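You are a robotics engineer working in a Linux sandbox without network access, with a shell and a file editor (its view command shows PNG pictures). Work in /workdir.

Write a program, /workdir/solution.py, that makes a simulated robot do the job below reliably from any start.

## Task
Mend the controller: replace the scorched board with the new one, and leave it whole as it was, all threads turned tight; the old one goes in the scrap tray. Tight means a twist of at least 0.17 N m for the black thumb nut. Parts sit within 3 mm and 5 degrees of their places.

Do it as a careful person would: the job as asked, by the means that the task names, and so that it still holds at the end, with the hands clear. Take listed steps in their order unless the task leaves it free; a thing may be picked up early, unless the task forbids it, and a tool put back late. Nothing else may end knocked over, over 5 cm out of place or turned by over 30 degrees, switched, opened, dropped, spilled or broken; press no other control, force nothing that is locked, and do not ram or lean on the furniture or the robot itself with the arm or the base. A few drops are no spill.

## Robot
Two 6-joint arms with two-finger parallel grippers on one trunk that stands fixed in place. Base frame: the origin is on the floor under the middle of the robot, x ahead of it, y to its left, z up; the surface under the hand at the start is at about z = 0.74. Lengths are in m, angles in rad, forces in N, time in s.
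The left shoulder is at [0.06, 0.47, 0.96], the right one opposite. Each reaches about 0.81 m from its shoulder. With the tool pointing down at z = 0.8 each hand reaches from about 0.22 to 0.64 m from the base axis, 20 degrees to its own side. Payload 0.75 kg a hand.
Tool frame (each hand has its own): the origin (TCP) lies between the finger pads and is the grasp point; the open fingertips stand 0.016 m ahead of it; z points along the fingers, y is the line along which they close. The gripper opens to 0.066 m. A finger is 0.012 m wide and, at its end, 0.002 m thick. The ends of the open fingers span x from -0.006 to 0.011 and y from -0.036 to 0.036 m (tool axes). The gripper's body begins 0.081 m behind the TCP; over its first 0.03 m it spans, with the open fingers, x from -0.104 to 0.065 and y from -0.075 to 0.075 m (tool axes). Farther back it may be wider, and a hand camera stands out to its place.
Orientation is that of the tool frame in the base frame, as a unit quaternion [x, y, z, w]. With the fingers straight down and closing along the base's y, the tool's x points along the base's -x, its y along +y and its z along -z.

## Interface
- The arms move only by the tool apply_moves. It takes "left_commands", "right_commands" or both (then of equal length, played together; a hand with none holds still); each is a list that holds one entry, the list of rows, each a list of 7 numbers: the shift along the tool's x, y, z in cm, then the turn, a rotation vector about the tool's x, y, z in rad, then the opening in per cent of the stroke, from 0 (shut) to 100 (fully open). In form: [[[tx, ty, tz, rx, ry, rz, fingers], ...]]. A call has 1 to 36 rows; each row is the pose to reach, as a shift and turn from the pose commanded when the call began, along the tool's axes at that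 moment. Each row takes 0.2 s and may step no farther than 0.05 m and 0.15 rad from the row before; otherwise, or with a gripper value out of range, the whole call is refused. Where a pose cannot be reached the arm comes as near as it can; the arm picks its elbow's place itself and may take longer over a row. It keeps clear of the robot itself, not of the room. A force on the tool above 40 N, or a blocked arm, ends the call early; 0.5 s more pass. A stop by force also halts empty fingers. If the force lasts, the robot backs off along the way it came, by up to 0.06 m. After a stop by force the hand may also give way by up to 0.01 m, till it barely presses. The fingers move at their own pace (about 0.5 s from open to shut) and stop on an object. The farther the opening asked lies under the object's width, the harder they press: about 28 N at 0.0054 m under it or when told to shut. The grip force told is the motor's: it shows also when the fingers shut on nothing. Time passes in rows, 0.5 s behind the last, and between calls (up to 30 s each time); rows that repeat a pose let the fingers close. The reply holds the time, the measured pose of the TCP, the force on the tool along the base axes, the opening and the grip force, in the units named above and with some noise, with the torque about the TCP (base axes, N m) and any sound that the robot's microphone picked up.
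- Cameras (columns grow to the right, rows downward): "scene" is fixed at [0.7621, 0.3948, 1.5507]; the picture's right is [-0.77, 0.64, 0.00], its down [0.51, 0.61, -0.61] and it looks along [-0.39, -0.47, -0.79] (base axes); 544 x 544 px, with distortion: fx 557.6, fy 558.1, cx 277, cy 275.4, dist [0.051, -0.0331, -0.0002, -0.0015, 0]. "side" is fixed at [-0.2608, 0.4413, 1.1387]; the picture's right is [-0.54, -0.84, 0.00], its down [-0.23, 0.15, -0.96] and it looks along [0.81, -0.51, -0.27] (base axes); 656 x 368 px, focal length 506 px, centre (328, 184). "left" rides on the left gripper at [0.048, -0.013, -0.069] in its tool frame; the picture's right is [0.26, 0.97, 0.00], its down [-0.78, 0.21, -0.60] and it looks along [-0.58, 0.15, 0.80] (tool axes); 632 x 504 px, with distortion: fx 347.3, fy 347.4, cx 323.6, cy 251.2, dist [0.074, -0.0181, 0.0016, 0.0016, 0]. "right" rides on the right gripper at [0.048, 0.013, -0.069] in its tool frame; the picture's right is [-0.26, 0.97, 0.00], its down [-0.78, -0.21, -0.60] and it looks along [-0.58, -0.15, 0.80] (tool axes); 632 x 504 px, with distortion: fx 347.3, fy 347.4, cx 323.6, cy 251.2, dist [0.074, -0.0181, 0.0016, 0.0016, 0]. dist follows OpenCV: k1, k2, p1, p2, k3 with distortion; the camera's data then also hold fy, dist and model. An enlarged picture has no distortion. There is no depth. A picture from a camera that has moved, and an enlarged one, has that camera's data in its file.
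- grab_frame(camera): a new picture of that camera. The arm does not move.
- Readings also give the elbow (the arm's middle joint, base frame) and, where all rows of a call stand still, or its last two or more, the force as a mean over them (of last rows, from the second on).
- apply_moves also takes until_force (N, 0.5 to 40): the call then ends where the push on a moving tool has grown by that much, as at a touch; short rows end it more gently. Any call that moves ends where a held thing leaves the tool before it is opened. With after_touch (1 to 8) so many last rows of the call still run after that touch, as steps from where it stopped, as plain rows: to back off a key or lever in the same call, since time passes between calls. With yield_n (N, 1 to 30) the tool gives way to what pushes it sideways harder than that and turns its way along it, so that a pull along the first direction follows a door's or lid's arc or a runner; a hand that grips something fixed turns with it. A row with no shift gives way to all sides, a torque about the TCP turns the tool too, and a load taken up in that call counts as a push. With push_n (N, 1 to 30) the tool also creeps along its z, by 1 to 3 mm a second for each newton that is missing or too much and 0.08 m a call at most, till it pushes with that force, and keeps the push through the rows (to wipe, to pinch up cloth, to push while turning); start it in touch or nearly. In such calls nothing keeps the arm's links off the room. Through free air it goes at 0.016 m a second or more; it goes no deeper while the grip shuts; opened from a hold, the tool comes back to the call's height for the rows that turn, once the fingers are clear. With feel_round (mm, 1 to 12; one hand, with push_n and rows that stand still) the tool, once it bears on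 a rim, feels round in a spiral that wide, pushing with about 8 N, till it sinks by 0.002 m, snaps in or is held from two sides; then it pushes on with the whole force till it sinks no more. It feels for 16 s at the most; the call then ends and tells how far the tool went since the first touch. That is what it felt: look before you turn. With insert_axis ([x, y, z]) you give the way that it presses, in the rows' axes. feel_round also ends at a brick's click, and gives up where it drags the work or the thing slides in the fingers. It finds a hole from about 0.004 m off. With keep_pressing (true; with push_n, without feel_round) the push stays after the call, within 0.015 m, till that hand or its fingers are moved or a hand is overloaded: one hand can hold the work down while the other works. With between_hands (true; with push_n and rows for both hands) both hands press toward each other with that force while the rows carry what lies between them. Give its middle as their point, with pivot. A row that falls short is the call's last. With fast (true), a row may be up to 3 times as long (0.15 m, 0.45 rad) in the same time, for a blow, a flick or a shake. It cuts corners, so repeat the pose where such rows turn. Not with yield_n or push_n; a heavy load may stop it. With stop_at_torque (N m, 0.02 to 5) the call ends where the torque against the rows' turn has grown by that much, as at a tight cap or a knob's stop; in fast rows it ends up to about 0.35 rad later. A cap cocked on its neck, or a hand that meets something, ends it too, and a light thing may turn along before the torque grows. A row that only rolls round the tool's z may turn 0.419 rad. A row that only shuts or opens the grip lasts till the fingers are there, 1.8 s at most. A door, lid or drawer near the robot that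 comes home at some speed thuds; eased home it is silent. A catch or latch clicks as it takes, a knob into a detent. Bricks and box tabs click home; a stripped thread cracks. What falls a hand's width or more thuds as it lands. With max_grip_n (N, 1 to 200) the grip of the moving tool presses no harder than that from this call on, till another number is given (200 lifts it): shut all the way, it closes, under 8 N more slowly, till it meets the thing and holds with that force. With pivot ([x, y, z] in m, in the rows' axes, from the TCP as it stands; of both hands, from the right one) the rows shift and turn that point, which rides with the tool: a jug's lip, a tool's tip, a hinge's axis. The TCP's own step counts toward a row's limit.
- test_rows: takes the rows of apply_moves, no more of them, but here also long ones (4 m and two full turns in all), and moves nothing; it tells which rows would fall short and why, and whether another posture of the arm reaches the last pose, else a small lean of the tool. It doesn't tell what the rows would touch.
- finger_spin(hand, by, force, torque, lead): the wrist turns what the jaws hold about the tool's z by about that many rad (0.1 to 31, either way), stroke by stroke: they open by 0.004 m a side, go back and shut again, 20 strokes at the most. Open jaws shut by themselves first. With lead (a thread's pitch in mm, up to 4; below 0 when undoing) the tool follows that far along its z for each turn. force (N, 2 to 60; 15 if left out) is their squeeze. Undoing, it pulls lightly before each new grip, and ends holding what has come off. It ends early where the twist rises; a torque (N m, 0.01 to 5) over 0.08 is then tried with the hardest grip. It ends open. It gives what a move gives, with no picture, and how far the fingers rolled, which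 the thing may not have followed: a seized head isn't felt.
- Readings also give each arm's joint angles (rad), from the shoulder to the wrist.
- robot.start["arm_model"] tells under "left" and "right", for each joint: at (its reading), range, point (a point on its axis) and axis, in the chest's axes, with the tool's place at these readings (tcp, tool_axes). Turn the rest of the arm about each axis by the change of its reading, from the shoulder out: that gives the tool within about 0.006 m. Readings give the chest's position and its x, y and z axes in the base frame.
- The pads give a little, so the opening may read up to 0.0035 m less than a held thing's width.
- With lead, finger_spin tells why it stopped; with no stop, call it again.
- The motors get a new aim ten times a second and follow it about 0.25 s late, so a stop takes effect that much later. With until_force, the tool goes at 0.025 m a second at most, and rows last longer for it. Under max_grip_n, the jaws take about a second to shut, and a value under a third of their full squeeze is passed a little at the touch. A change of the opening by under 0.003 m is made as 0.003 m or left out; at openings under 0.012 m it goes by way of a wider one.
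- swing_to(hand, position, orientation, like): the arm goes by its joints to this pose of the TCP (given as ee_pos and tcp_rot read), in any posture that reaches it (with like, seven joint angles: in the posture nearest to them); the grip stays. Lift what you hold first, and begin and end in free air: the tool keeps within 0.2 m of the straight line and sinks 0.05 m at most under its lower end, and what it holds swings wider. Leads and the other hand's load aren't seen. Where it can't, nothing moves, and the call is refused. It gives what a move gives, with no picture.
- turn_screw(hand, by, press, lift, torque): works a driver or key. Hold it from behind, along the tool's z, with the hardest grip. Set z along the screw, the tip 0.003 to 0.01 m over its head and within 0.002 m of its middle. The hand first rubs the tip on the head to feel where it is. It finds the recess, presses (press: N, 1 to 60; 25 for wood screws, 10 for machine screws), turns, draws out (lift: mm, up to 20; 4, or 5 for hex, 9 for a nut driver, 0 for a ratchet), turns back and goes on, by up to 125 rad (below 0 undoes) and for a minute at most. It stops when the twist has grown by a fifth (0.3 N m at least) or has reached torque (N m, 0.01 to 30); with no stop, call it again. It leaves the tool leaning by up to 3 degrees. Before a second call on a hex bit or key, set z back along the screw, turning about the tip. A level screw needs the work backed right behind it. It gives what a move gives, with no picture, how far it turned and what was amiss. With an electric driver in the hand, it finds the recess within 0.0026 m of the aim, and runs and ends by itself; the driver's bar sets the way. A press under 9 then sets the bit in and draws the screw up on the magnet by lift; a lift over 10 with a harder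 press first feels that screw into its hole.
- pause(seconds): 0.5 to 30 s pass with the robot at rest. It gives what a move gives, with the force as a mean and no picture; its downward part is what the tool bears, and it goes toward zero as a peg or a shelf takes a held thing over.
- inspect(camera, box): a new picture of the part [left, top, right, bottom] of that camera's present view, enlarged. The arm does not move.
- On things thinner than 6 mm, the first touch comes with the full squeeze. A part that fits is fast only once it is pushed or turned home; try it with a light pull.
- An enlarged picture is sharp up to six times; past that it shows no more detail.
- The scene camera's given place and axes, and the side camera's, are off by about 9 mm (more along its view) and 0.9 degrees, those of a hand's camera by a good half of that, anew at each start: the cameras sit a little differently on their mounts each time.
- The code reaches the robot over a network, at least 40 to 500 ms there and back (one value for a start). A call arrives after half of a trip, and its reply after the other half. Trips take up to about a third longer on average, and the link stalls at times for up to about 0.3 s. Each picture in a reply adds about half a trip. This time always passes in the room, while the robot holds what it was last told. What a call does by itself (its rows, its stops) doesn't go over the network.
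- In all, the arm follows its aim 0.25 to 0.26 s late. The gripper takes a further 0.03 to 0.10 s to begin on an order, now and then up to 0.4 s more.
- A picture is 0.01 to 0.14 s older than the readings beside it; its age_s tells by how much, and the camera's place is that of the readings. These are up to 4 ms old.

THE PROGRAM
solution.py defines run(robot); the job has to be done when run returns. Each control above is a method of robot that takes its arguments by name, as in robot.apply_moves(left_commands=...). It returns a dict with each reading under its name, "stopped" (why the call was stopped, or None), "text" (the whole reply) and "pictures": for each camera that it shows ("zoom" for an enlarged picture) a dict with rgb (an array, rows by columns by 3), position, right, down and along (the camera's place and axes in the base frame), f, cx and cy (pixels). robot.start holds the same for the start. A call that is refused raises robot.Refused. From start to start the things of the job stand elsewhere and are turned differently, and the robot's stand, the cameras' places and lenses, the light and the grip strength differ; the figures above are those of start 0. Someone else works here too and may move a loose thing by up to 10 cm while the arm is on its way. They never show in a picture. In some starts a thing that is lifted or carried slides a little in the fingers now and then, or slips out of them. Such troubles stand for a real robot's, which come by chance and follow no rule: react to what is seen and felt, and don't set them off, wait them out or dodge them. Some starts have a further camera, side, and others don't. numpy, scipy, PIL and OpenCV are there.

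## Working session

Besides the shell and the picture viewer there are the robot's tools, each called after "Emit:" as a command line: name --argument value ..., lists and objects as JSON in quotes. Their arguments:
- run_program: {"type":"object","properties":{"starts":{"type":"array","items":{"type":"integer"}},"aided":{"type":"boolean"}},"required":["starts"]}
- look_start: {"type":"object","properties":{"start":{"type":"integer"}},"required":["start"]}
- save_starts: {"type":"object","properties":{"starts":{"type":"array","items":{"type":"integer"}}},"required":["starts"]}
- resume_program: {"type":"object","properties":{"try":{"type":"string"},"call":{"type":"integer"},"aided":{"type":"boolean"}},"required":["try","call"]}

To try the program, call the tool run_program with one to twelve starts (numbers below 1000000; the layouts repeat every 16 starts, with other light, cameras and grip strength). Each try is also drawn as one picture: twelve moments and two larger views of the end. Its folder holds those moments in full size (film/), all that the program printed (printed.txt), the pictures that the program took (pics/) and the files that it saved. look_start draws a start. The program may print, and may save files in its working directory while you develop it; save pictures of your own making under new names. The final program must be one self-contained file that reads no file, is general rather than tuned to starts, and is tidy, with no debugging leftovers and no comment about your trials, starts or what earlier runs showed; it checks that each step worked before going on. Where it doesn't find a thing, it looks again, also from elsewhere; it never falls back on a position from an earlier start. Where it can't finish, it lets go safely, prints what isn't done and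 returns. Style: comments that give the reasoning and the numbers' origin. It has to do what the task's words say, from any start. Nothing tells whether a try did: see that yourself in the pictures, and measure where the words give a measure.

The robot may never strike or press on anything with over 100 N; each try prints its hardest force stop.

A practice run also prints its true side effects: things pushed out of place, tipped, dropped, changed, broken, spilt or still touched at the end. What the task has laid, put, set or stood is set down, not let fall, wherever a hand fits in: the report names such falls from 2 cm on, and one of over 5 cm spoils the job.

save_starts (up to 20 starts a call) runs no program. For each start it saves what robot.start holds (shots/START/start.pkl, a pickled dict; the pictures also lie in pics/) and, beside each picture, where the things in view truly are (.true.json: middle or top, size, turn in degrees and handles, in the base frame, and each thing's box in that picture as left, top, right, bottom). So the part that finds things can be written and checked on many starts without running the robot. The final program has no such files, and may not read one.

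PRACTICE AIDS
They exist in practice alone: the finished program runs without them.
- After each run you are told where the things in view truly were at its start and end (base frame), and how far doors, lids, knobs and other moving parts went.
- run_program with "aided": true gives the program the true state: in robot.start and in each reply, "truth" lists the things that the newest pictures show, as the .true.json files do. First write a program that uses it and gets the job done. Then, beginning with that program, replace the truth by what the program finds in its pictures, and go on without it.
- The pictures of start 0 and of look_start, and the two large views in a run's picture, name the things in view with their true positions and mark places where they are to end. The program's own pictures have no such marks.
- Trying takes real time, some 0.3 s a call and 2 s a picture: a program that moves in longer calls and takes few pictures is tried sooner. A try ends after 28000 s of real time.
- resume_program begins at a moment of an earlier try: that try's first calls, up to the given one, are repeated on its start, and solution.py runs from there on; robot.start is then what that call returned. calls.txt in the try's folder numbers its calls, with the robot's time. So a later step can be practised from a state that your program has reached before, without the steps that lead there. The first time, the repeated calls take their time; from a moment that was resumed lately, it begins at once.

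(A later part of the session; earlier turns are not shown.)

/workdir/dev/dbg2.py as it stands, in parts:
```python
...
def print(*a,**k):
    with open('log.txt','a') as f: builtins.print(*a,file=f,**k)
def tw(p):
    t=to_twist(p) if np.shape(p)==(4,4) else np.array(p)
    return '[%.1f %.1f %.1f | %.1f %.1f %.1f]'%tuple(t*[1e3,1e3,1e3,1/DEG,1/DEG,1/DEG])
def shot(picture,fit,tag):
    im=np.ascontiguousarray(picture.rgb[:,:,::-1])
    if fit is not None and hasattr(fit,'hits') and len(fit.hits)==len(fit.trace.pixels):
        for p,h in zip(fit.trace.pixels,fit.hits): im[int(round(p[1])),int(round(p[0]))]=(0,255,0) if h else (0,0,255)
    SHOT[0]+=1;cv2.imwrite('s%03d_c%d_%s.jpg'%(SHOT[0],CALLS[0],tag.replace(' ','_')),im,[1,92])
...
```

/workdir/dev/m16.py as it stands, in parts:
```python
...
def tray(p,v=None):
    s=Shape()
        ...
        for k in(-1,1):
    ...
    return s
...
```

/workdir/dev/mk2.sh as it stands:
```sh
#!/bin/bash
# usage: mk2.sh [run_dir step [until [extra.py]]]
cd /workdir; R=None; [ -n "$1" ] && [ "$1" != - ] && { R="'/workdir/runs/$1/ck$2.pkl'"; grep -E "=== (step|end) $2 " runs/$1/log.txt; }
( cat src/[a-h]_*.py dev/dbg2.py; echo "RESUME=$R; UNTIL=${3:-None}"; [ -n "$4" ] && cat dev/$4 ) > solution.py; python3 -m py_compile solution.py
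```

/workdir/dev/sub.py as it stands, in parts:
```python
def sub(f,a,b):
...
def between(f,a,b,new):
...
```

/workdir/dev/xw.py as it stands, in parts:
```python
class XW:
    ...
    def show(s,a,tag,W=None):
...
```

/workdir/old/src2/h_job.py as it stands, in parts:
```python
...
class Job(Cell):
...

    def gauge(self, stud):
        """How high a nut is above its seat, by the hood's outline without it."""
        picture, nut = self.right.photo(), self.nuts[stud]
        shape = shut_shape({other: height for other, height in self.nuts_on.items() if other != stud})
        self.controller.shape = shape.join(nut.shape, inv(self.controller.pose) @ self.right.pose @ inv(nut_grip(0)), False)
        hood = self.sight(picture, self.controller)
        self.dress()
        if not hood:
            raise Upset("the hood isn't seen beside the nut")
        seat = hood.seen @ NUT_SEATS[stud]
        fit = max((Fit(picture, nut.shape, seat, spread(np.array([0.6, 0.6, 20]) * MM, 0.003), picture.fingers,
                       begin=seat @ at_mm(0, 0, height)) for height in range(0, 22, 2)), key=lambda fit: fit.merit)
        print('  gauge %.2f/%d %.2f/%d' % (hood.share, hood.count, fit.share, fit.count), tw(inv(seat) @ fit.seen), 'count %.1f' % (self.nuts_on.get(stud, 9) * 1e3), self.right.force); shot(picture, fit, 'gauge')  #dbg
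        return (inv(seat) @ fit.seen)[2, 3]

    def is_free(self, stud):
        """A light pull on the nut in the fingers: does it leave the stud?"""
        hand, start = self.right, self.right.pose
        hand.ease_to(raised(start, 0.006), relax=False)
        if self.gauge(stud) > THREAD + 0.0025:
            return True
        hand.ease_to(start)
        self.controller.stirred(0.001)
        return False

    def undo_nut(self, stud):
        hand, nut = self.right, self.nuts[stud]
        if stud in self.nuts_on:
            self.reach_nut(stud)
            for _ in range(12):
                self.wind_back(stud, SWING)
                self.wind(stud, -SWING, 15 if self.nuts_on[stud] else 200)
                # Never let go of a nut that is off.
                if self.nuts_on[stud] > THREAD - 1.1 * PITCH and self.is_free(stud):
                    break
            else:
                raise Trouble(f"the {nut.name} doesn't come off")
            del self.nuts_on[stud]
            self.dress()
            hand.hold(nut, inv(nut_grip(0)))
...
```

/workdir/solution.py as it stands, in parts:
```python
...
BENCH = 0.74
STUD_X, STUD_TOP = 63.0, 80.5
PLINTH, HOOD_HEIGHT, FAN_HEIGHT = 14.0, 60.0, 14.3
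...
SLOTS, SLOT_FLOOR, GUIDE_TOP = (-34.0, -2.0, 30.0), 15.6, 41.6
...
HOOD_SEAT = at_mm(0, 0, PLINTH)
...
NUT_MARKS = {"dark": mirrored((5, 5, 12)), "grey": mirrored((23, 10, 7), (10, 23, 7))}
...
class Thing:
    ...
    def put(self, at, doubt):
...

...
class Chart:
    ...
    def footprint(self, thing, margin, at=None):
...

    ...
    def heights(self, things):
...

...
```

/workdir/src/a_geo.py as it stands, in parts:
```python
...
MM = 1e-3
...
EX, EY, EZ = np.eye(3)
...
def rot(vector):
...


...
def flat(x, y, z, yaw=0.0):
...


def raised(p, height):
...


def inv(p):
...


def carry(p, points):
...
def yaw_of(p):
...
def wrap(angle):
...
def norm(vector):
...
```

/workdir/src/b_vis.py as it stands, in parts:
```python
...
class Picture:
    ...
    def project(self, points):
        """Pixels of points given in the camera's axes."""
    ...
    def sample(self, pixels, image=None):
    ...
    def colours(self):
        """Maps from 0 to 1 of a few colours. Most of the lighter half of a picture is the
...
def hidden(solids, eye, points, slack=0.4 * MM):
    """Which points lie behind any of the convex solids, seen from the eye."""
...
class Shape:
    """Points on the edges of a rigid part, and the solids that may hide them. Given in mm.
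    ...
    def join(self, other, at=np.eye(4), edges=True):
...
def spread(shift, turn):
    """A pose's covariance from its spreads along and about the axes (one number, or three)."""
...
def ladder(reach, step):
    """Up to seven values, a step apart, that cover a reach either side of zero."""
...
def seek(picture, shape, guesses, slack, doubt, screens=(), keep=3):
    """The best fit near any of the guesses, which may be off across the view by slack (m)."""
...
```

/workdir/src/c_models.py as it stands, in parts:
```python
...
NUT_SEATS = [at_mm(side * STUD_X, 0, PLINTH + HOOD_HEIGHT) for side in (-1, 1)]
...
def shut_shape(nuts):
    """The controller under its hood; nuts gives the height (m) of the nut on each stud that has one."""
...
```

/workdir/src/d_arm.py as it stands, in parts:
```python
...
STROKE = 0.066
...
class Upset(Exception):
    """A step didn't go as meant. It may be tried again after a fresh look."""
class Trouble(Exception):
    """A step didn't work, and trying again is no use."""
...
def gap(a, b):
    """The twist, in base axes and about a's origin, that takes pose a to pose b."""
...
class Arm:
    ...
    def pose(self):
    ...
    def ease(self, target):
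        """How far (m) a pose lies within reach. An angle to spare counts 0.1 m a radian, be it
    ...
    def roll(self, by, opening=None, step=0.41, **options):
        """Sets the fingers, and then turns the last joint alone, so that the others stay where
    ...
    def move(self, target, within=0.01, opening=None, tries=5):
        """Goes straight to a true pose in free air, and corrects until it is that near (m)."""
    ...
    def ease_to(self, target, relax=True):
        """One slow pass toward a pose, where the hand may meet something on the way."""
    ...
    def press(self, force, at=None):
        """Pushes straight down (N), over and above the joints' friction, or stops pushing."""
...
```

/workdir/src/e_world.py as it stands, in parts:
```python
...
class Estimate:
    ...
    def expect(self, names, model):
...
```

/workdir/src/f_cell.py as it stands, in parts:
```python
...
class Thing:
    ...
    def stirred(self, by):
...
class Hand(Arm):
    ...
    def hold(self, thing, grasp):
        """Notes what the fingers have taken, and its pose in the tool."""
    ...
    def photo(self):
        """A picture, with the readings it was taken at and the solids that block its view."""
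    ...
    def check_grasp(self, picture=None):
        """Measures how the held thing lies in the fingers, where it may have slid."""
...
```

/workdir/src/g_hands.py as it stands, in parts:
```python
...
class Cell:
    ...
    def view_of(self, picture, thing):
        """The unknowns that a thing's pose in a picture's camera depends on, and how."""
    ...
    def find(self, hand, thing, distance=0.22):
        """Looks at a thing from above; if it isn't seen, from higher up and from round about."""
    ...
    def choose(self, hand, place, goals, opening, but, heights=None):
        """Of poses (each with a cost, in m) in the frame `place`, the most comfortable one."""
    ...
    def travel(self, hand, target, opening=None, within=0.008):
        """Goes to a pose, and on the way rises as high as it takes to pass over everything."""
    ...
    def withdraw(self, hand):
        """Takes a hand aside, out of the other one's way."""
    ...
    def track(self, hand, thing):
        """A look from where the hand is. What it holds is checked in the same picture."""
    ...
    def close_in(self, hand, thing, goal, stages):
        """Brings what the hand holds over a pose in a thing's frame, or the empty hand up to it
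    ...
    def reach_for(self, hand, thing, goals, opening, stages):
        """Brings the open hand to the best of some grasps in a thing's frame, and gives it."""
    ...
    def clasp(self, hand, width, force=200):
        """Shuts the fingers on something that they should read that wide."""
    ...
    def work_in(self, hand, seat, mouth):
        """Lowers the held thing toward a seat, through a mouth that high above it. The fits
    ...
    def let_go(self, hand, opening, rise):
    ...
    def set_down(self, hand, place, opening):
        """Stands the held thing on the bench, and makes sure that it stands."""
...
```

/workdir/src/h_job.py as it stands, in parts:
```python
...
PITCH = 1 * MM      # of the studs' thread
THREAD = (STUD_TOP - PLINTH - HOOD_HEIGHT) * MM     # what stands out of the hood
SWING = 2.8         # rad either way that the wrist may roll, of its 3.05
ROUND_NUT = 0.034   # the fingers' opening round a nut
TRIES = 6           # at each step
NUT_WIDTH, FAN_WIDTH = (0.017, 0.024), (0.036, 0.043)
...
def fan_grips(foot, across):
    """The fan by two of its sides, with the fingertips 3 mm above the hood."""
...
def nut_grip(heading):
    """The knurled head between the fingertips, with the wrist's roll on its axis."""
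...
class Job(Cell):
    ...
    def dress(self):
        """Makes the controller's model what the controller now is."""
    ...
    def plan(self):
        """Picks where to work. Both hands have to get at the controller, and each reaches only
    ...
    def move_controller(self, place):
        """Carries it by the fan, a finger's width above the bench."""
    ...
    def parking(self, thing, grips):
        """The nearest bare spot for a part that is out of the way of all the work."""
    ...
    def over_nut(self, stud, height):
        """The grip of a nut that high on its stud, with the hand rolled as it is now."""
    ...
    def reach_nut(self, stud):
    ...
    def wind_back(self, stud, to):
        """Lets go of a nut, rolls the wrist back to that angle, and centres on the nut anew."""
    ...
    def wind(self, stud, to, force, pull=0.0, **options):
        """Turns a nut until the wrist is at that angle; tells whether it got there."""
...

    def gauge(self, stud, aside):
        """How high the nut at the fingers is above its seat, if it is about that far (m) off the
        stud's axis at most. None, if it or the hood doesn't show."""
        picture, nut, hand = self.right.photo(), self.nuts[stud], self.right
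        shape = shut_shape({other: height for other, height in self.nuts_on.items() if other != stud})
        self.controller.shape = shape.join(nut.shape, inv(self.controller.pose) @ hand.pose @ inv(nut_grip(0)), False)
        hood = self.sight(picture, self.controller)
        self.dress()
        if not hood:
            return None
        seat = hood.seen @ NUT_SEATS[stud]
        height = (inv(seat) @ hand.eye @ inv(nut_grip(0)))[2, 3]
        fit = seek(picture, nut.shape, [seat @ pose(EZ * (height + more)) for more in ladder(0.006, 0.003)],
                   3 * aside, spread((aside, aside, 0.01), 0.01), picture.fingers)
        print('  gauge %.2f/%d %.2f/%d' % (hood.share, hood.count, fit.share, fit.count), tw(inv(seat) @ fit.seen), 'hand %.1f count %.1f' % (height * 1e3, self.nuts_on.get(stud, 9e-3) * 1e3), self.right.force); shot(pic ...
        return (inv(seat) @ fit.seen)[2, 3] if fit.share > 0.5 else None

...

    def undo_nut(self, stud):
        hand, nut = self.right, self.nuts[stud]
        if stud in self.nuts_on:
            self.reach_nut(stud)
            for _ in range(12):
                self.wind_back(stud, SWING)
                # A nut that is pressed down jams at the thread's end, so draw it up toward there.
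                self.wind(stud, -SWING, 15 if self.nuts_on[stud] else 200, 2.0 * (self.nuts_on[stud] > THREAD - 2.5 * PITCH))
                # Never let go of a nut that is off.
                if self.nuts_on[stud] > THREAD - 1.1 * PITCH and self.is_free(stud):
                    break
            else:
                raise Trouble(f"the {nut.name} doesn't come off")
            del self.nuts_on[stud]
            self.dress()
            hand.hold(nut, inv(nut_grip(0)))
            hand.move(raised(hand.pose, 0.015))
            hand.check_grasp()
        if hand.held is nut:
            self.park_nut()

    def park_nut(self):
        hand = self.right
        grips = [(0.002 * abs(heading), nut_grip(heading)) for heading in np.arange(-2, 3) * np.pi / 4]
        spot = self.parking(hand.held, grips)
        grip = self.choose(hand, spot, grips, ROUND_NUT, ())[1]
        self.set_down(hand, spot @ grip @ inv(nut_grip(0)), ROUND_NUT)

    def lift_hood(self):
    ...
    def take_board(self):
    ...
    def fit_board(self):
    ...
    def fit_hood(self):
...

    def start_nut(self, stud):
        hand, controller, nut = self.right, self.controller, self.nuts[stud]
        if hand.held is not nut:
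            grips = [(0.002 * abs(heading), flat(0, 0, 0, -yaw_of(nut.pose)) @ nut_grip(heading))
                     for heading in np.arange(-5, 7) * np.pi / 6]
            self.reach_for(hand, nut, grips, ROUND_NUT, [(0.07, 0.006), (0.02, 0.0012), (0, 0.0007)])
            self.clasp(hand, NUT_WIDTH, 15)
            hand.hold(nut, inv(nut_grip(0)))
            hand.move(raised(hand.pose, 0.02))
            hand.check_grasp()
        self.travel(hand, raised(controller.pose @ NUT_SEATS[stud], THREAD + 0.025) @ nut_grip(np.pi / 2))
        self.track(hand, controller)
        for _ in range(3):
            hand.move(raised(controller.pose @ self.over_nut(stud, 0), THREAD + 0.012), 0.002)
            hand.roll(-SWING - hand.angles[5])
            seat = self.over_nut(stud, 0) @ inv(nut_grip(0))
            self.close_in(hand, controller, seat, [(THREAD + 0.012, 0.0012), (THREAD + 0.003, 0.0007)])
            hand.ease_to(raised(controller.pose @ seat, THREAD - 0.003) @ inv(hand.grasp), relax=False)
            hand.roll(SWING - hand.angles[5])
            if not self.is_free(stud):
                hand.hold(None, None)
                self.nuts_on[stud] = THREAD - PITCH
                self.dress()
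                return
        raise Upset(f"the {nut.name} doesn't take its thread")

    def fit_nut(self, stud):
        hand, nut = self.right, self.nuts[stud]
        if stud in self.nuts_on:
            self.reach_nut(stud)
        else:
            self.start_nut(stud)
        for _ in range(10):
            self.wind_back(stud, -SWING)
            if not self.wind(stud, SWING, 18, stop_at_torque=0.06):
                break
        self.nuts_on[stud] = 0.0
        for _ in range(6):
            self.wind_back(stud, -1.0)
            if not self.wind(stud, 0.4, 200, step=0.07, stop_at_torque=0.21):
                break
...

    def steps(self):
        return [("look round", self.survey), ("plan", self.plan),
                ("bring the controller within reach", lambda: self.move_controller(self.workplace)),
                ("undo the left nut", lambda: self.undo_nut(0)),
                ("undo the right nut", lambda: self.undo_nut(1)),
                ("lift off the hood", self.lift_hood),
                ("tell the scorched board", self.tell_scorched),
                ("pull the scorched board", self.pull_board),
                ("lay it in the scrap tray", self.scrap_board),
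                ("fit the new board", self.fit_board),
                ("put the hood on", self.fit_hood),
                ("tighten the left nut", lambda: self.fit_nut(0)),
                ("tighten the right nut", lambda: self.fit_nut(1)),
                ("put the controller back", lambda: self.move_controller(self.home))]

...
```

```bash
cd /workdir; cp -r src old/src3; cat dev/sub.py; cat > /tmp/e1.py <<'EOF'
exec(open('/workdir/dev/sub.py').read())
H='/workdir/src/h_job.py'
between(H,'    def gauge(self, stud, aside):','    def undo_nut(self, stud):','''    def gauge(self, stud):
        """How high the nut in the fingers is over its seat, or None if it or the hood doesn't
        show. If the nut holds while it is pulled, that end of the controller hangs by it."""
        hand, nut, controller = self.right, self.nuts[stud], self.controller
        picture = hand.photo()
        held = hand.eye @ (hand.grasp if hand.held else inv(nut_grip(0)))
        standing, doubt = self.estimate.expect(*self.view_of(picture, controller))
        found = (inv(standing) @ held)[:3, 3]
        caught = raised(NUT_SEATS[stud], self.nuts_on.get(stud, THREAD - PITCH))[:3, 3]
        slope = (found - caught)[2] / (caught[0] + np.sign(caught[0]) * controller.size[0])
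        hanging = standing @ pose(found, rot(-EY * slope)) @ pose(-caught)
        hood = seek(picture, shut_shape({other: height for other, height in self.nuts_on.items() if other != stud}),
                    [standing, hanging], 0.003, doubt + spread(0.5 * MM, 0.006),
                    picture.fingers + Shape().join(nut.shape, held).solids)
        seat = hood.seen @ NUT_SEATS[stud]
        height = (inv(seat) @ held)[2, 3]
        fit = seek(picture, nut.shape, [seat @ pose(EZ * (height + more)) for more in ladder(0.006, 0.003)],
                   0.006, spread((0.002, 0.002, 0.01), 0.01), picture.fingers)
        print('  gauge %.2f/%d %.2f/%d' % (hood.share, hood.count, fit.share, fit.count), tw(inv(seat) @ fit.seen), 'hand %.1f rise %.1f' % (height * 1e3, (found - caught)[2] * 1e3), tw(inv(standing) @ hood.seen), self.right.force); shot(picture, hood, 'gauge')  #dbg
        return (inv(seat) @ fit.seen)[2, 3] if min(hood.share, fit.share) > 0.5 else None

    def is_free(self, stud):
        """A light pull on the nut in the fingers: does it leave the stud? Going up reads 3 N of
        friction, and half the controller's weight adds 3 N. That and the picture have to agree."""
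        hand = self.right
        held = hand.grasp if hand.held else inv(nut_grip(0))
        start = (raised(self.controller.pose @ NUT_SEATS[stud], THREAD - PITCH) @ inv(held))[2, 3]
        for lift in (0.008, 0.011, 0.012, 0.014):
            hand.ease_to(raised(hand.pose, start + lift - hand.pose[2, 3]), relax=False)
            light, height = hand.force[2] > -4.7, self.gauge(stud)
            free = light if height is None else height > THREAD + 0.002
            if height is not None and free == light:
                break
        if not free:
            hand.ease_to(raised(hand.pose, start - hand.pose[2, 3]))
        self.controller.stirred(0.001)
        return free

''')
between(H,'    def start_nut(self, stud):','    def steps(self):','''    def start_nut(self, stud):
        """Half a turn, from the camera on one side of the hood to the other. From there it shows
        enough edges to aim by, and from 24 mm up the stud shows past the nut."""
        hand, controller, nut = self.right, self.controller, self.nuts[stud]
        if hand.held is not nut:
            self.take_nut(nut)
        for _ in range(3):
            self.travel(hand, raised(controller.pose @ NUT_SEATS[stud], THREAD + 0.024) @ nut_grip(np.pi / 2), within=0.003)
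            self.track(hand, controller)
            end = hand.angles[5]
            hand.roll(max(end - np.pi, -SWING) - end)
            seat = self.over_nut(stud, 0) @ inv(nut_grip(0))
            self.close_in(hand, controller, seat, [(THREAD + 0.024, 0.0015)])
            hand.move(raised(controller.pose @ seat, THREAD + 0.004) @ inv(hand.grasp), 0.0007, tries=7)
            print('  aim', tw(inv(controller.pose @ seat) @ hand.pose @ hand.grasp), end)  #dbg
            hand.ease_to(raised(controller.pose @ seat, THREAD - 0.003) @ inv(hand.grasp), relax=False)
            print('  on', tw(inv(controller.pose @ seat) @ hand.pose @ hand.grasp), hand.force)  #dbg
            hand.roll(end - hand.angles[5])
            if not self.is_free(stud):
                hand.hold(None, None)
                self.nuts_on[stud] = THREAD - PITCH
                self.dress()
                return
        raise Upset(f"the {nut.name} doesn't take its thread")

    def fit_nut(self, stud):
        hand, nut = self.right, self.nuts[stud]
        if stud in self.nuts_on:
            self.reach_nut(stud)
        else:
            self.start_nut(stud)
        # It runs down with next to no torque, until it meets the hood.
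        for _ in range(10):
            self.wind_back(stud, -SWING)
            if not self.wind(stud, SWING, 18, stop_at_torque=0.06):
                break
        else:
            raise Upset(f"the {nut.name} doesn't run down")
        if self.nuts_on[stud] > 1.5 * PITCH and (self.gauge(stud) or 0) > 1.5 * PITCH:
            self.undo_nut(stud)
            raise Upset(f"the {nut.name} jams short of the hood")
        self.nuts_on[stud] = 0.0
        # Tight is 0.17 N m. Ask for a quarter more, or for less where the fingers slip under that.
        for torque in (0.21, 0.21, 0.195, 0.18, 0.18, 0.175):
            self.wind_back(stud, -1.0)
            if not self.wind(stud, 0.4, 200, step=0.07, stop_at_torque=torque):
                break
        else:
            raise Upset(f"the {nut.name} doesn't get tight")
        self.let_go(hand, ROUND_NUT, 0.03)

''')
sub(H,'''    def park_nut(self):
        hand = self.right
        grips = [(0.002 * abs(heading), nut_grip(heading)) for heading in np.arange(-2, 3) * np.pi / 4]
        spot = self.parking(hand.held, grips)
''','''    def take_nut(self, nut):
        """If it has got out of the right hand's reach, the left one brings it over."""
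        for hand in (self.left, self.right):
            grips = [(0.002 * abs(heading), flat(0, 0, 0, -yaw_of(nut.pose)) @ nut_grip(heading))
                     for heading in np.arange(-5, 7) * np.pi / 6]
            if hand is self.left and not hand.held:
                if self.choose(self.right, nut.pose, grips, ROUND_NUT, [nut])[0] > -0.095:
                    continue
                self.withdraw(self.right)
            if hand.held is not nut:
                self.reach_for(hand, nut, grips, ROUND_NUT, [(0.07, 0.006), (0.02, 0.0012), (0, 0.0007)])
                self.clasp(hand, NUT_WIDTH, 15)
                hand.hold(nut, inv(nut_grip(0)))
                hand.move(raised(hand.pose, 0.02))
                hand.check_grasp()
            if hand is self.left:
                self.park_nut(hand)
                self.withdraw(hand)

    def park_nut(self, hand):
        grips = [(0.002 * abs(heading), nut_grip(heading)) for heading in np.arange(-2, 3) * np.pi / 4]
        spot = self.parking(hand.held, grips, {hand, self.right})
''')
sub(H,'''            self.park_nut()
''','''            self.park_nut(hand)
''')
EOF
python3 /tmp/e1.py; grep -n "parking" src/h_job.py
```

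```text
def sub(f,a,b):
    f='/workdir/src/'+f if not f.startswith('/') else f
    s=open(f).read(); assert s.count(a)==1,(f,s.count(a),a); open(f,'w').write(s.replace(a,b))
def between(f,a,b,new):
    f='/workdir/src/'+f
    s=open(f).read(); i=s.index(a); j=s.index(b,i) if b else len(s); open(f,'w').write(s[:i]+new+s[j:])
175:    def parking(self, thing, grips):
187:            heights[self.chart.footprint(self.hood, 0.01, self.parking(self.hood, fan_grips(0, False)))] = 0.01
297:        spot = self.parking(hand.held, grips)
317:            self.set_down(hand, self.parking(self.hood, [(0, inv(hand.grasp))]), STROKE)Traceback (most recent call last):
  File "/tmp/e1.py", line 3, in <module>
    between(H,'    def gauge(self, stud, aside):','    def undo_nut(self, stud):','''    def gauge(self, stud):
    ~~~~~~~^^^^^^^^^^^^^^^^^^^^^^^^^^^^^^^^^^^^^^^^^^^^^^^^^^^^^^^^^^^^^^^^^^^^^^^^^^^^^^^^^^^^^^^^^^^^^^^^^^^^
            """How high the nut in the fingers is over its seat, or None if it or the hood doesn't
            ^^^^^^^^^^^^^^^^^^^^^^^^^^^^^^^^^^^^^^^^^^^^^^^^^^^^^^^^^^^^^^^^^^^^^^^^^^^^^^^^^^^^^^
    ...<35 lines>...
    
    
    ''')
    ^^^^
  File "<string>", line 6, in between
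FileNotFoundError: [Errno 2] No such file or directory: '/workdir/src//workdir/src/h_job.py'
```

```bash
cd /workdir; python3 - <<'EOF'
s=open('/tmp/e1.py').read()
s=s.replace("H='/workdir/src/h_job.py'","H='h_job.py'")
s=s[:s.index("sub(H,'''    def park_nut(self):")]
s=s.replace('''        if hand.held is not nut:
            self.take_nut(nut)
''','''        self.fetch(nut, nut_grips(nut), ROUND_NUT, NUT_WIDTH, 15)
        hand.hold(nut, inv(nut_grip(0)))    # it is round, so its turn in the fingers doesn't count
''')
s+=r"""
sub(H,'''def face_grips():''','''def nut_grips(nut):
    return [(0.002 * abs(heading), nut_grip(heading - yaw_of(nut.pose))) for heading in np.arange(-5, 7) * np.pi / 6]


def face_grips():''')
between(H,'    def park_nut(self):','    def lift_hood(self):','')
sub(H,'''            self.park_nut()
''','''            self.park(hand, ROUND_NUT)
''')
sub(H,'''            self.set_down(hand, self.parking(self.hood, [(0, inv(hand.grasp))]), STROKE)
''','''            self.park(hand, STROKE)
''')
sub(H,'''    def parking(self, thing, grips):
        \"\"\"The nearest bare spot for a part that is out of the way of all the work.\"\"\"
''','''    def parking(self, thing, takers):
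        \"\"\"The nearest bare spot for a part that is out of the way of all the work, and where each
        of the takers (a hand and its grips) gets at it.\"\"\"
''')
sub(H,'''            heights[self.chart.footprint(self.hood, 0.01, self.parking(self.hood, fan_grips(0, False)))] = 0.01
''','''            kept = self.parking(self.hood, [(hand, fan_grips(0, False))])
            heights[self.chart.footprint(self.hood, 0.01, kept)] = 0.01
''')
sub(H,'''        if small and self.hood_on:''','''        if small and self.slot is None:''')
sub(H,'''((0,) if small else (-90, -60, -120, -30, -150, 0))]
        spots.sort(key=lambda at: norm(gap(middle, at)[:3]) + 0.03 * abs(gap(middle, at)[5]) * (not small))
''','''((0, -45, 45, -90, 90) if small else (-90, -60, -120, -30, -150, 0))]
        spots.sort(key=lambda at: norm(at[:3, 3] - middle[:3, 3])
                   + 0.03 * abs(wrap(yaw_of(at) - (0 if small else yaw_of(middle)))))
''')
sub(H,'''                        self.choose(hand, raised(spot, rise), grips, STROKE, (), heights)[0] > margin / 2
                        for rise in (0, 0.1)):
                    return spot
        raise Trouble(f"there is no bare spot for the {thing.name}")
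''','''                        self.choose(taker, raised(spot, rise), grips, STROKE, (), heights)[0] > margin / 2
                        for taker, grips in takers for rise in (0, 0.1)):
                    return spot
        raise Trouble(f"there is no bare spot for the {thing.name}")

    def park(self, hand, opening, *takers):
        self.set_down(hand, self.parking(hand.held, [(hand, [(0, inv(hand.grasp))]), *takers]), opening)

    def fetch(self, thing, grips, opening, width, force=200):
        \"\"\"Takes a parked part in the right hand. If it has got out of that one's reach, the
        left one brings it over first.\"\"\"
        def take(hand):
            grip = self.reach_for(hand, thing, grips, opening, [(0.07, 0.006), (0.02, 0.0015), (0, 0.0008)])
            self.clasp(hand, width, force)
            hand.hold(thing, inv(grip))
            hand.move(raised(hand.pose, 0.02))
            hand.check_grasp()
        if thing.stands and self.choose(self.right, thing.pose, grips, opening, [thing])[0] < NO_WAY:
            self.withdraw(self.right)
            take(self.left)
        if self.left.held:
            self.park(self.left, opening, (self.right, grips))
        if not self.right.held:
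            self.withdraw(self.left)
            take(self.right)
''')
between(H,'''        if hand.held is not self.hood:
            seat = controller.pose @ HOOD_SEAT''','''        over = (STUD_TOP - PLINTH + 12) * MM''','''        grips = [(cost + np.clip(0.02 - hand.ease(controller.pose @ HOOD_SEAT @ grip), 0, 0.04), grip)
                 for cost, grip in fan_grips(0, False)]
        self.fetch(self.hood, grips, STROKE, FAN_WIDTH)
''')
sub('g_hands.py','''AMPLE = 0.03    # more reach or room to spare than this is of no further use
''','''AMPLE = 0.03    # more reach or room to spare than this is of no further use
NO_WAY = -0.05  # the worth of a pose with no reach or room to spare lies under this
''')
sub('g_hands.py','''        if worth < -0.05:''','''        if worth < NO_WAY:''')
sub(H,'''        best, choice = -0.05, None''','''        best, choice = NO_WAY, None''')

# plan and carry
sub(H,'''        self.home, self.workplace = here, choice
        print('plan', best, tw(here), tw(choice))  #dbg
''','''        print('plan', best, tw(here), tw(choice))  #dbg
        return choice

    def bring_near(self):
        if self.controller.stands:
            self.workplace = self.plan()
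        self.move_controller(self.workplace)
''')
sub(H,'''            self.clasp(hand, FAN_WIDTH)
            hand.hold(self.controller, inv(grip))
''','''            self.clasp(hand, FAN_WIDTH)
            if self.home is None:
                self.home = self.controller.pose
            hand.hold(self.controller, inv(grip))
''')
sub(H,'''        if stud in self.nuts_on:
            self.reach_nut(stud)
            for _ in range(12):''','''        if self.nuts_on == {0: 0, 1: 0} and norm(gap(self.controller.pose, self.workplace)[:3]) > 0.025:
            self.bring_near()
        if stud in self.nuts_on:
            self.reach_nut(stud)
            for _ in range(12):''')

# pulling
sub(H,'''        puller, holder, controller = self.left, self.right, self.controller
        x = self.seat''','''        puller, holder, controller = self.left, self.right, self.controller
        if self.slot not in self.boards:
            return self.withdraw(holder)
        x = self.seat''')
between(H,'''        start = puller.pose
        for rise in (0.008''','''        puller.hold(self.old''','''        start = puller.pose
        for rise in (0.008, 0.016, 0.026, 0.036):
            puller.ease_to(raised(start, rise), relax=False)
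            print('  pull', rise, tw(gap(start, puller.pose)), puller.force, puller.width, puller.heard)  #dbg
        holder.take(puller.reply)
        if puller.width < BOARD_WIDTH[0] or (puller.pose - start)[2, 3] < 0.015 or (
                holder.pose - controller.pose @ hold)[2, 3] > 0.008:
            puller.ease_to(start)
            raise Upset("the scorched board doesn't come out")
''')
sub(H,'''(0.004, 0.011) if at_post else (0.033, 0.049), 200''','''POST_WIDTH if at_post else BOARD_WIDTH, 200''')
sub(H,'''self.clasp(puller, (0.033, 0.049), 20)''','''self.clasp(puller, BOARD_WIDTH, 20)''')
sub(H,'''self.clasp(hand, (0.008, 0.014))''','''self.clasp(hand, BOARD_THICKNESS)''')
sub(H,'''NUT_WIDTH, FAN_WIDTH = (0.017, 0.024), (0.036, 0.043)
''','''# What the fingers read when they are shut on a part: its size, less the give of the pads.
NUT_WIDTH, FAN_WIDTH, POST_WIDTH = (0.017, 0.024), (0.036, 0.043), (0.004, 0.011)
BOARD_WIDTH, BOARD_THICKNESS = (0.033, 0.049), (0.008, 0.014)
''')

# scrap
sub(H,'''    def scrap_board(self):
        \"\"\"Lays it in the tray, tipped as near to flat as the hand can lean.\"\"\"
''','''    def lay_in_tray(self):
        \"\"\"Lays the old board down, tipped as near to flat as the hand can lean.\"\"\"
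''')
sub(H,'''        self.let_go(hand, 0.056, 0.06)
        self.find(hand, self.tray)
        self.withdraw(hand)
''','''        self.let_go(hand, 0.056, 0.06)

    def scrap_board(self):
        if self.left.held:
            self.lay_in_tray()
        fit = self.find(self.left, self.tray)
        self.withdraw(self.left)
        # Lying flat, the board covers a fifth of these points on the yellow floor.
        floor = [(x, y, 4) for x in range(-60, 61, 4) for y in range(-40, 41, 4)]
        print('  tray', fit.share_of("yellow", floor))  #dbg
        if fit.share_of("yellow", floor) > 0.94:
            raise Trouble("the scorched board isn't seen in the tray")
''')
sub('b_vis.py','''    @property
    def merit(self):
        return self.count * self.share
''','''    @property
    def merit(self):
        return self.count * self.share

    def share_of(self, colour, points):
        \"\"\"How much of a colour the picture shows at points (mm) in the shape's axes.\"\"\"
        pixels = self.picture.project(carry(self.seen, np.array(points) * MM))
        return float(self.picture.sample(pixels, self.picture.colours[colour].astype(np.float32)).mean())
''')

# new board
between(H,'    def fit_board(self):','    def fit_hood(self):','''    def fit_board(self):
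        hand, controller, seat = self.right, self.controller, self.seat(self.slot)
        mouth = (GUIDE_TOP - SLOT_FLOOR) * MM
        if self.slot in self.boards:
            # It stands in its guides, but isn't home yet.
            grip = self.reach_for(hand, controller, [(cost, raised(seat, 0.004) @ grip) for cost, grip in face_grips()],
                                  0.022, [(0.045, 0.004), (0.022, 0.0015), (0, 0.0008)])
            self.clasp(hand, BOARD_THICKNESS)
            grasp = inv(grip) @ raised(seat, 0.004)
        else:
            if hand.held is not self.new:
                self.take_board()
            self.travel(hand, raised(controller.pose @ seat, 0.085) @ inv(hand.grasp))
            self.close_in(hand, controller, seat, [(0.08, 0.004), (mouth + 0.014, 0.0012), (mouth + 0.004, 0.0007)])
            self.work_in(hand, controller.pose @ seat, mouth)
            grasp = hand.grasp
            hand.hold(None, None)
            self.boards[self.slot] = 1
            self.dress()
        home = controller.pose @ seat @ inv(grasp)
        hand.heard = ""
        hand.ease_to(home, relax=False)
        for force in (10, 16, 21, 26, 30):
            hand.press(force, home)
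            print('  push', force, tw(gap(home, hand.pose)), hand.force, hand.heard)  #dbg
            if "snap" in hand.heard:
                break
        self.let_go(hand, 0.02, 0.05)
        controller.stirred(0.002)
        fit = self.track(hand, controller)
        print('  proud', self.proud(fit) * 1e3)  #dbg
        if "snap" not in hand.heard and self.proud(fit) > 0.002:
            raise Upset("the new board isn't home")

    def proud(self, fit):
        \"\"\"How far the new board stands above its seat, in the picture of a fit of the controller.\"\"\"
        seat = fit.seen @ self.seat(self.slot)
        board = seek(fit.picture, self.new.shape, [seat @ pose(EZ * height) for height in (0, 0.003, 0.006)],
                     0.001, spread((0.0005, 0.0005, 0.01), 0.005), fit.picture.fingers)
        return (inv(seat) @ board.seen)[2, 3]

''')

between(H,'    def steps(self):',None,'''    def put_back(self):
        if self.home is not None:
            self.move_controller(self.home)
        self.count_nuts()
        for hand in (self.right, self.left):
            self.withdraw(hand)
        if len(self.nuts_on) < 2:
            raise Trouble("a nut isn't seen on its stud")

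    # ----- the steps, and what to do when one goes wrong -----

    def steps(self):
        return [("look round", self.survey),
                ("bring the controller within reach", self.bring_near),
                ("undo the left nut", lambda: self.undo_nut(0)),
                ("undo the right nut", lambda: self.undo_nut(1)),
                ("lift off the hood", self.lift_hood),
                ("tell which board is scorched", self.tell_scorched),
                ("pull the scorched board", self.pull_board),
                ("lay it in the scrap tray", self.scrap_board),
                ("fit the new board", self.fit_board),
                ("put the hood on", self.fit_hood),
                ("tighten the left nut", lambda: self.fit_nut(0)),
                ("tighten the right nut", lambda: self.fit_nut(1)),
                ("put the controller back in its place", self.put_back)]

    def nearer(self, thing):
        \"\"\"The hand to look at a thing with; the other one is taken aside.\"\"\"
        hand, other = sorted((self.right, self.left), key=lambda hand: (
            hand.held is self.hood, thing.pose[1, 3] * hand.side < 0.1 * (hand is self.left)))
        self.withdraw(other)
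        return hand

    def count_nuts(self):
        \"\"\"A nut that has got away may be on its stud, and one that should be there may be gone.\"\"\"
        fit = self.find(self.nearer(self.controller), self.controller)
        for stud, nut in enumerate(self.nuts):
            seat = raised(NUT_SEATS[stud], self.nuts_on.get(stud, THREAD))
            head = carry(seat, np.array(NUT_MARKS["dark"]) * MM)
            if hidden(fit.picture.fingers, np.zeros(3), carry(fit.seen, head)).any():
                continue
            dark = fit.share_of("dark", head / MM)
            print('  count', stud, dark)  #dbg
            if dark > 0.7 and nut.lost:
                self.nuts_on[stud], nut.stands, nut.lost = THREAD - PITCH, False, False
            elif dark < 0.3 and stud in self.nuts_on:
                del self.nuts_on[stud]
                nut.put(self.controller.pose @ seat, 0.03)
                nut.lost = True
        self.dress()

    def back_off(self):
        \"\"\"Notes what has fallen, lets go of what is fixed, and gets the hands clear.\"\"\"
        for hand in (self.right, self.left):
            hand.take(self.robot.pause(seconds=0.5))
            if hand.held and hand.width < 0.003:
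                print('DROP', hand.held.name, tw(hand.pose @ hand.grasp))  #dbg
                hand.held.put(hand.pose @ hand.grasp, 0.03)
                hand.held.lost = True
                hand.hold(None, None)
            if not hand.held and hand.opening == 0:
                hand.press(0)
                hand.grip(min(hand.width + 0.014, STROKE))
            if hand.pose[2, 3] < BENCH + 0.14:
                hand.move(raised(hand.pose, 0.03) if hand.held else hand.pose @ pose(-EZ * 0.05))

    def recover(self):
        self.back_off()
        if self.workplace is not None and self.hood_on and self.controller.stands and not self.right.held:
            self.count_nuts()
        for thing in self.standing():
            if thing.lost:
                if thing.marks is None:
                    raise Trouble(f"the {thing.name} has fallen")
                hand = self.nearer(thing)
                self.find(hand, thing)
                if hand is self.left:
                    self.withdraw(hand)

    def attempt(self, step):
        for tries_left in reversed(range(TRIES)):
            try:
                if tries_left < TRIES - 1:
                    self.recover()
                return step()
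            except Upset as upset:
                if not tries_left:
                    raise Trouble(upset) from upset
                print(f"Trying again, since {upset}.")

    def give_up(self):
        \"\"\"Sets down what the hands hold, and takes them aside.\"\"\"
        with suppress(Upset):
            self.back_off()
        for hand in (self.right, self.left):
            with suppress(Upset, Trouble):
                if hand.held is self.controller:
                    self.set_down(hand, self.home, STROKE)
                elif hand.held:
                    self.park(hand, min(hand.width + 0.014, STROKE))
            with suppress(Upset):
                self.withdraw(hand)


def run(robot):
    job = Job(robot)
    steps = job.steps()
    for number, (_, step) in enumerate(steps):
        try:
            job.attempt(step)
        except Trouble as trouble:
            job.give_up()
            print(f"Stopped, since {trouble}. Not done: {'; '.join(name for name, _ in steps[number:])}.")
            return
    print("The new board is in, both nuts are tight, and the scorched board lies in the scrap tray.")
''')
sub('a_geo.py','from functools','from contextlib import suppress\nfrom functools')
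sub('d_arm.py','''        self.take(self.robot.apply_moves(**{self.name + "_commands": [rows]}, **options))
''','''        try:
            self.take(self.robot.apply_moves(**{self.name + "_commands": [rows]}, **options))
        except self.robot.Refused as refusal:
            raise Upset(f"a move was refused ({refusal})") from refusal
''')
"""
open('/tmp/e2.py','w').write(s)
EOF
python3 /tmp/e2.py && dev/mk2.sh && python3 -m pyflakes solution.py 2>/dev/null | head; cat dev/sum dev/lastlog
```

```text
#!/bin/bash
# usage: sum N  (last N runs)
cd /workdir; for d in $(ls -d runs/*/ | tail -${1:-4}); do echo "## $d $(grep -E '^=== ' $d/log.txt | tail -1)"; grep -nE "Trying|DROP|Upset|Trouble|Error|STOP.*(force|left the|block)|HEARD.*(thud|crack)|isn't done|Not done" $d/log.txt | cut -c1-${2:-150} | head -${3:-12}; done
#!/bin/bash
cd /workdir; d=$(ls -d runs/*/ | tail -1); echo $d; cut -c1-${1:-260} $d/log.txt
```

```bash
cd /workdir; cat > dev/x7.py <<'EOF'
def mend(job):
    job.step_no-=1
EOF
dev/mk2.sh 035_start59 11 None x7.py
```

```text
=== step 11 tighten the left nut call 340 t 612.8 cpu 45
```

Emit:
resume_program --try "035_start59" --call 340

```text
start 59: the program ran to its end; ended at 964 s after 212 calls; force stops 0; side effects: none; picture: runs/036_start59/film.png
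truly, at the start (base frame, m): controller base middle [0.46, -0.128, 0.78], turned -104.0 degrees; fan hood middle [0.46, -0.128, 0.791], turned -104.0 degrees; board middle [0.555, -0.301, 0.773], turned -78.0 degrees; black thumb nut middle [0.476, -0.067, 0.821], turned -104.0 degrees; black thumb nut middle [0.445, -0.189, 0.821], turned -104.0 degrees; scrap top [0.495, 0.13, 0.744], turned -90.0 degrees; scrap tray middle [0.495, 0.13, 0.754], turned -90.0 degrees; card rest middle [0.554, -0.298, 0.751], turned -78.0 degrees; controller leaflet middle [0.715, -0.034, 0.873], turned -89.0 degrees
truly, at the end (base frame, m): controller base middle [0.463, -0.133, 0.78], turned -105.0 degrees; fan hood middle [0.463, -0.134, 0.791], turned -105.0 degrees; board middle [0.455, -0.165, 0.781], turned -105.0 degrees; black thumb nut middle [0.479, -0.072, 0.821], turned -105.0 degrees; black thumb nut middle [0.447, -0.194, 0.821], turned -114.0 degrees; scorched board middle [0.5, 0.131, 0.75], turned 91.0 degrees; scrap top [0.495, 0.13, 0.744], turned -90.0 degrees; card rest middle [0.554, -0.298, 0.751], turned -78.0 degrees; label feeder middle [0.526, 0.5, 0.777], turned -90.0 degrees; scrap tray middle [0.495, 0.13, 0.754], turned -90.0 degrees
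```

```bash
cd /workdir; dev/lastlog 170 | grep -E "===|gauge|aim|  on |count|Trying|wind.*M (-?0.[12])|STOP" | head -40; dev/mk2.sh
```

```text
=== step 10 tighten the left nut call 340 t 0 cpu 1
  aim [-0.2 0.4 11.0 | 0.1 -0.0 0.0] 1.0054569157647575
  on [1.0 -0.4 5.7 | -0.3 -0.1 0.2] [0.  1.1 9.5]
  gauge 0.80/134 0.71/36 [-0.1 -0.5 5.8 | -0.1 0.0 0.0] hand 5.6 rise 0.9 [0.7 -1.7 0.6 | 0.1 0.2 0.3] [ 1.6  2.8 -7. ]
  STOP 423 stopped in row 8 (right hand): the torque grew by the amount asked; the commanded pose is now the measured one
  STOP 430 stopped in row 15 (right hand): the torque grew by the amount asked; the commanded pose is now the measured one
  wind 0.80 M 0.10 w 0.0205 F 23 [1.1 0.8 0.2]
=== step 11 tighten the right nut call 433 t 770.9 cpu 5
  aim [0.3 0.1 10.3 | 0.1 -0.1 -0.1] 0.8604788268371266
  on [0.7 -0.4 6.2 | 0.0 -0.0 -0.2] [ 0.1 -0.2  8.7]
  gauge 0.83/92 0.78/41 [-0.3 0.3 5.2 | -0.1 0.0 -0.0] hand 5.1 rise 1.8 [1.6 -3.1 1.7 | -0.4 -0.5 -0.8] [-0.1  1.3 -9.2]
  STOP 511 stopped in row 8 (right hand): the torque grew by the amount asked; the commanded pose is now the measured one
  STOP 519 stopped in row 15 (right hand): the torque grew by the amount asked; the commanded pose is now the measured one
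  wind 0.81 M 0.12 w 0.0205 F 23 [-2.6 -1.1 -0.5]
=== step 12 put the controller back in its place call 522 t 921.4 cpu 11
  count 1 1.0
=== end 13 call 552 t 964.3
```

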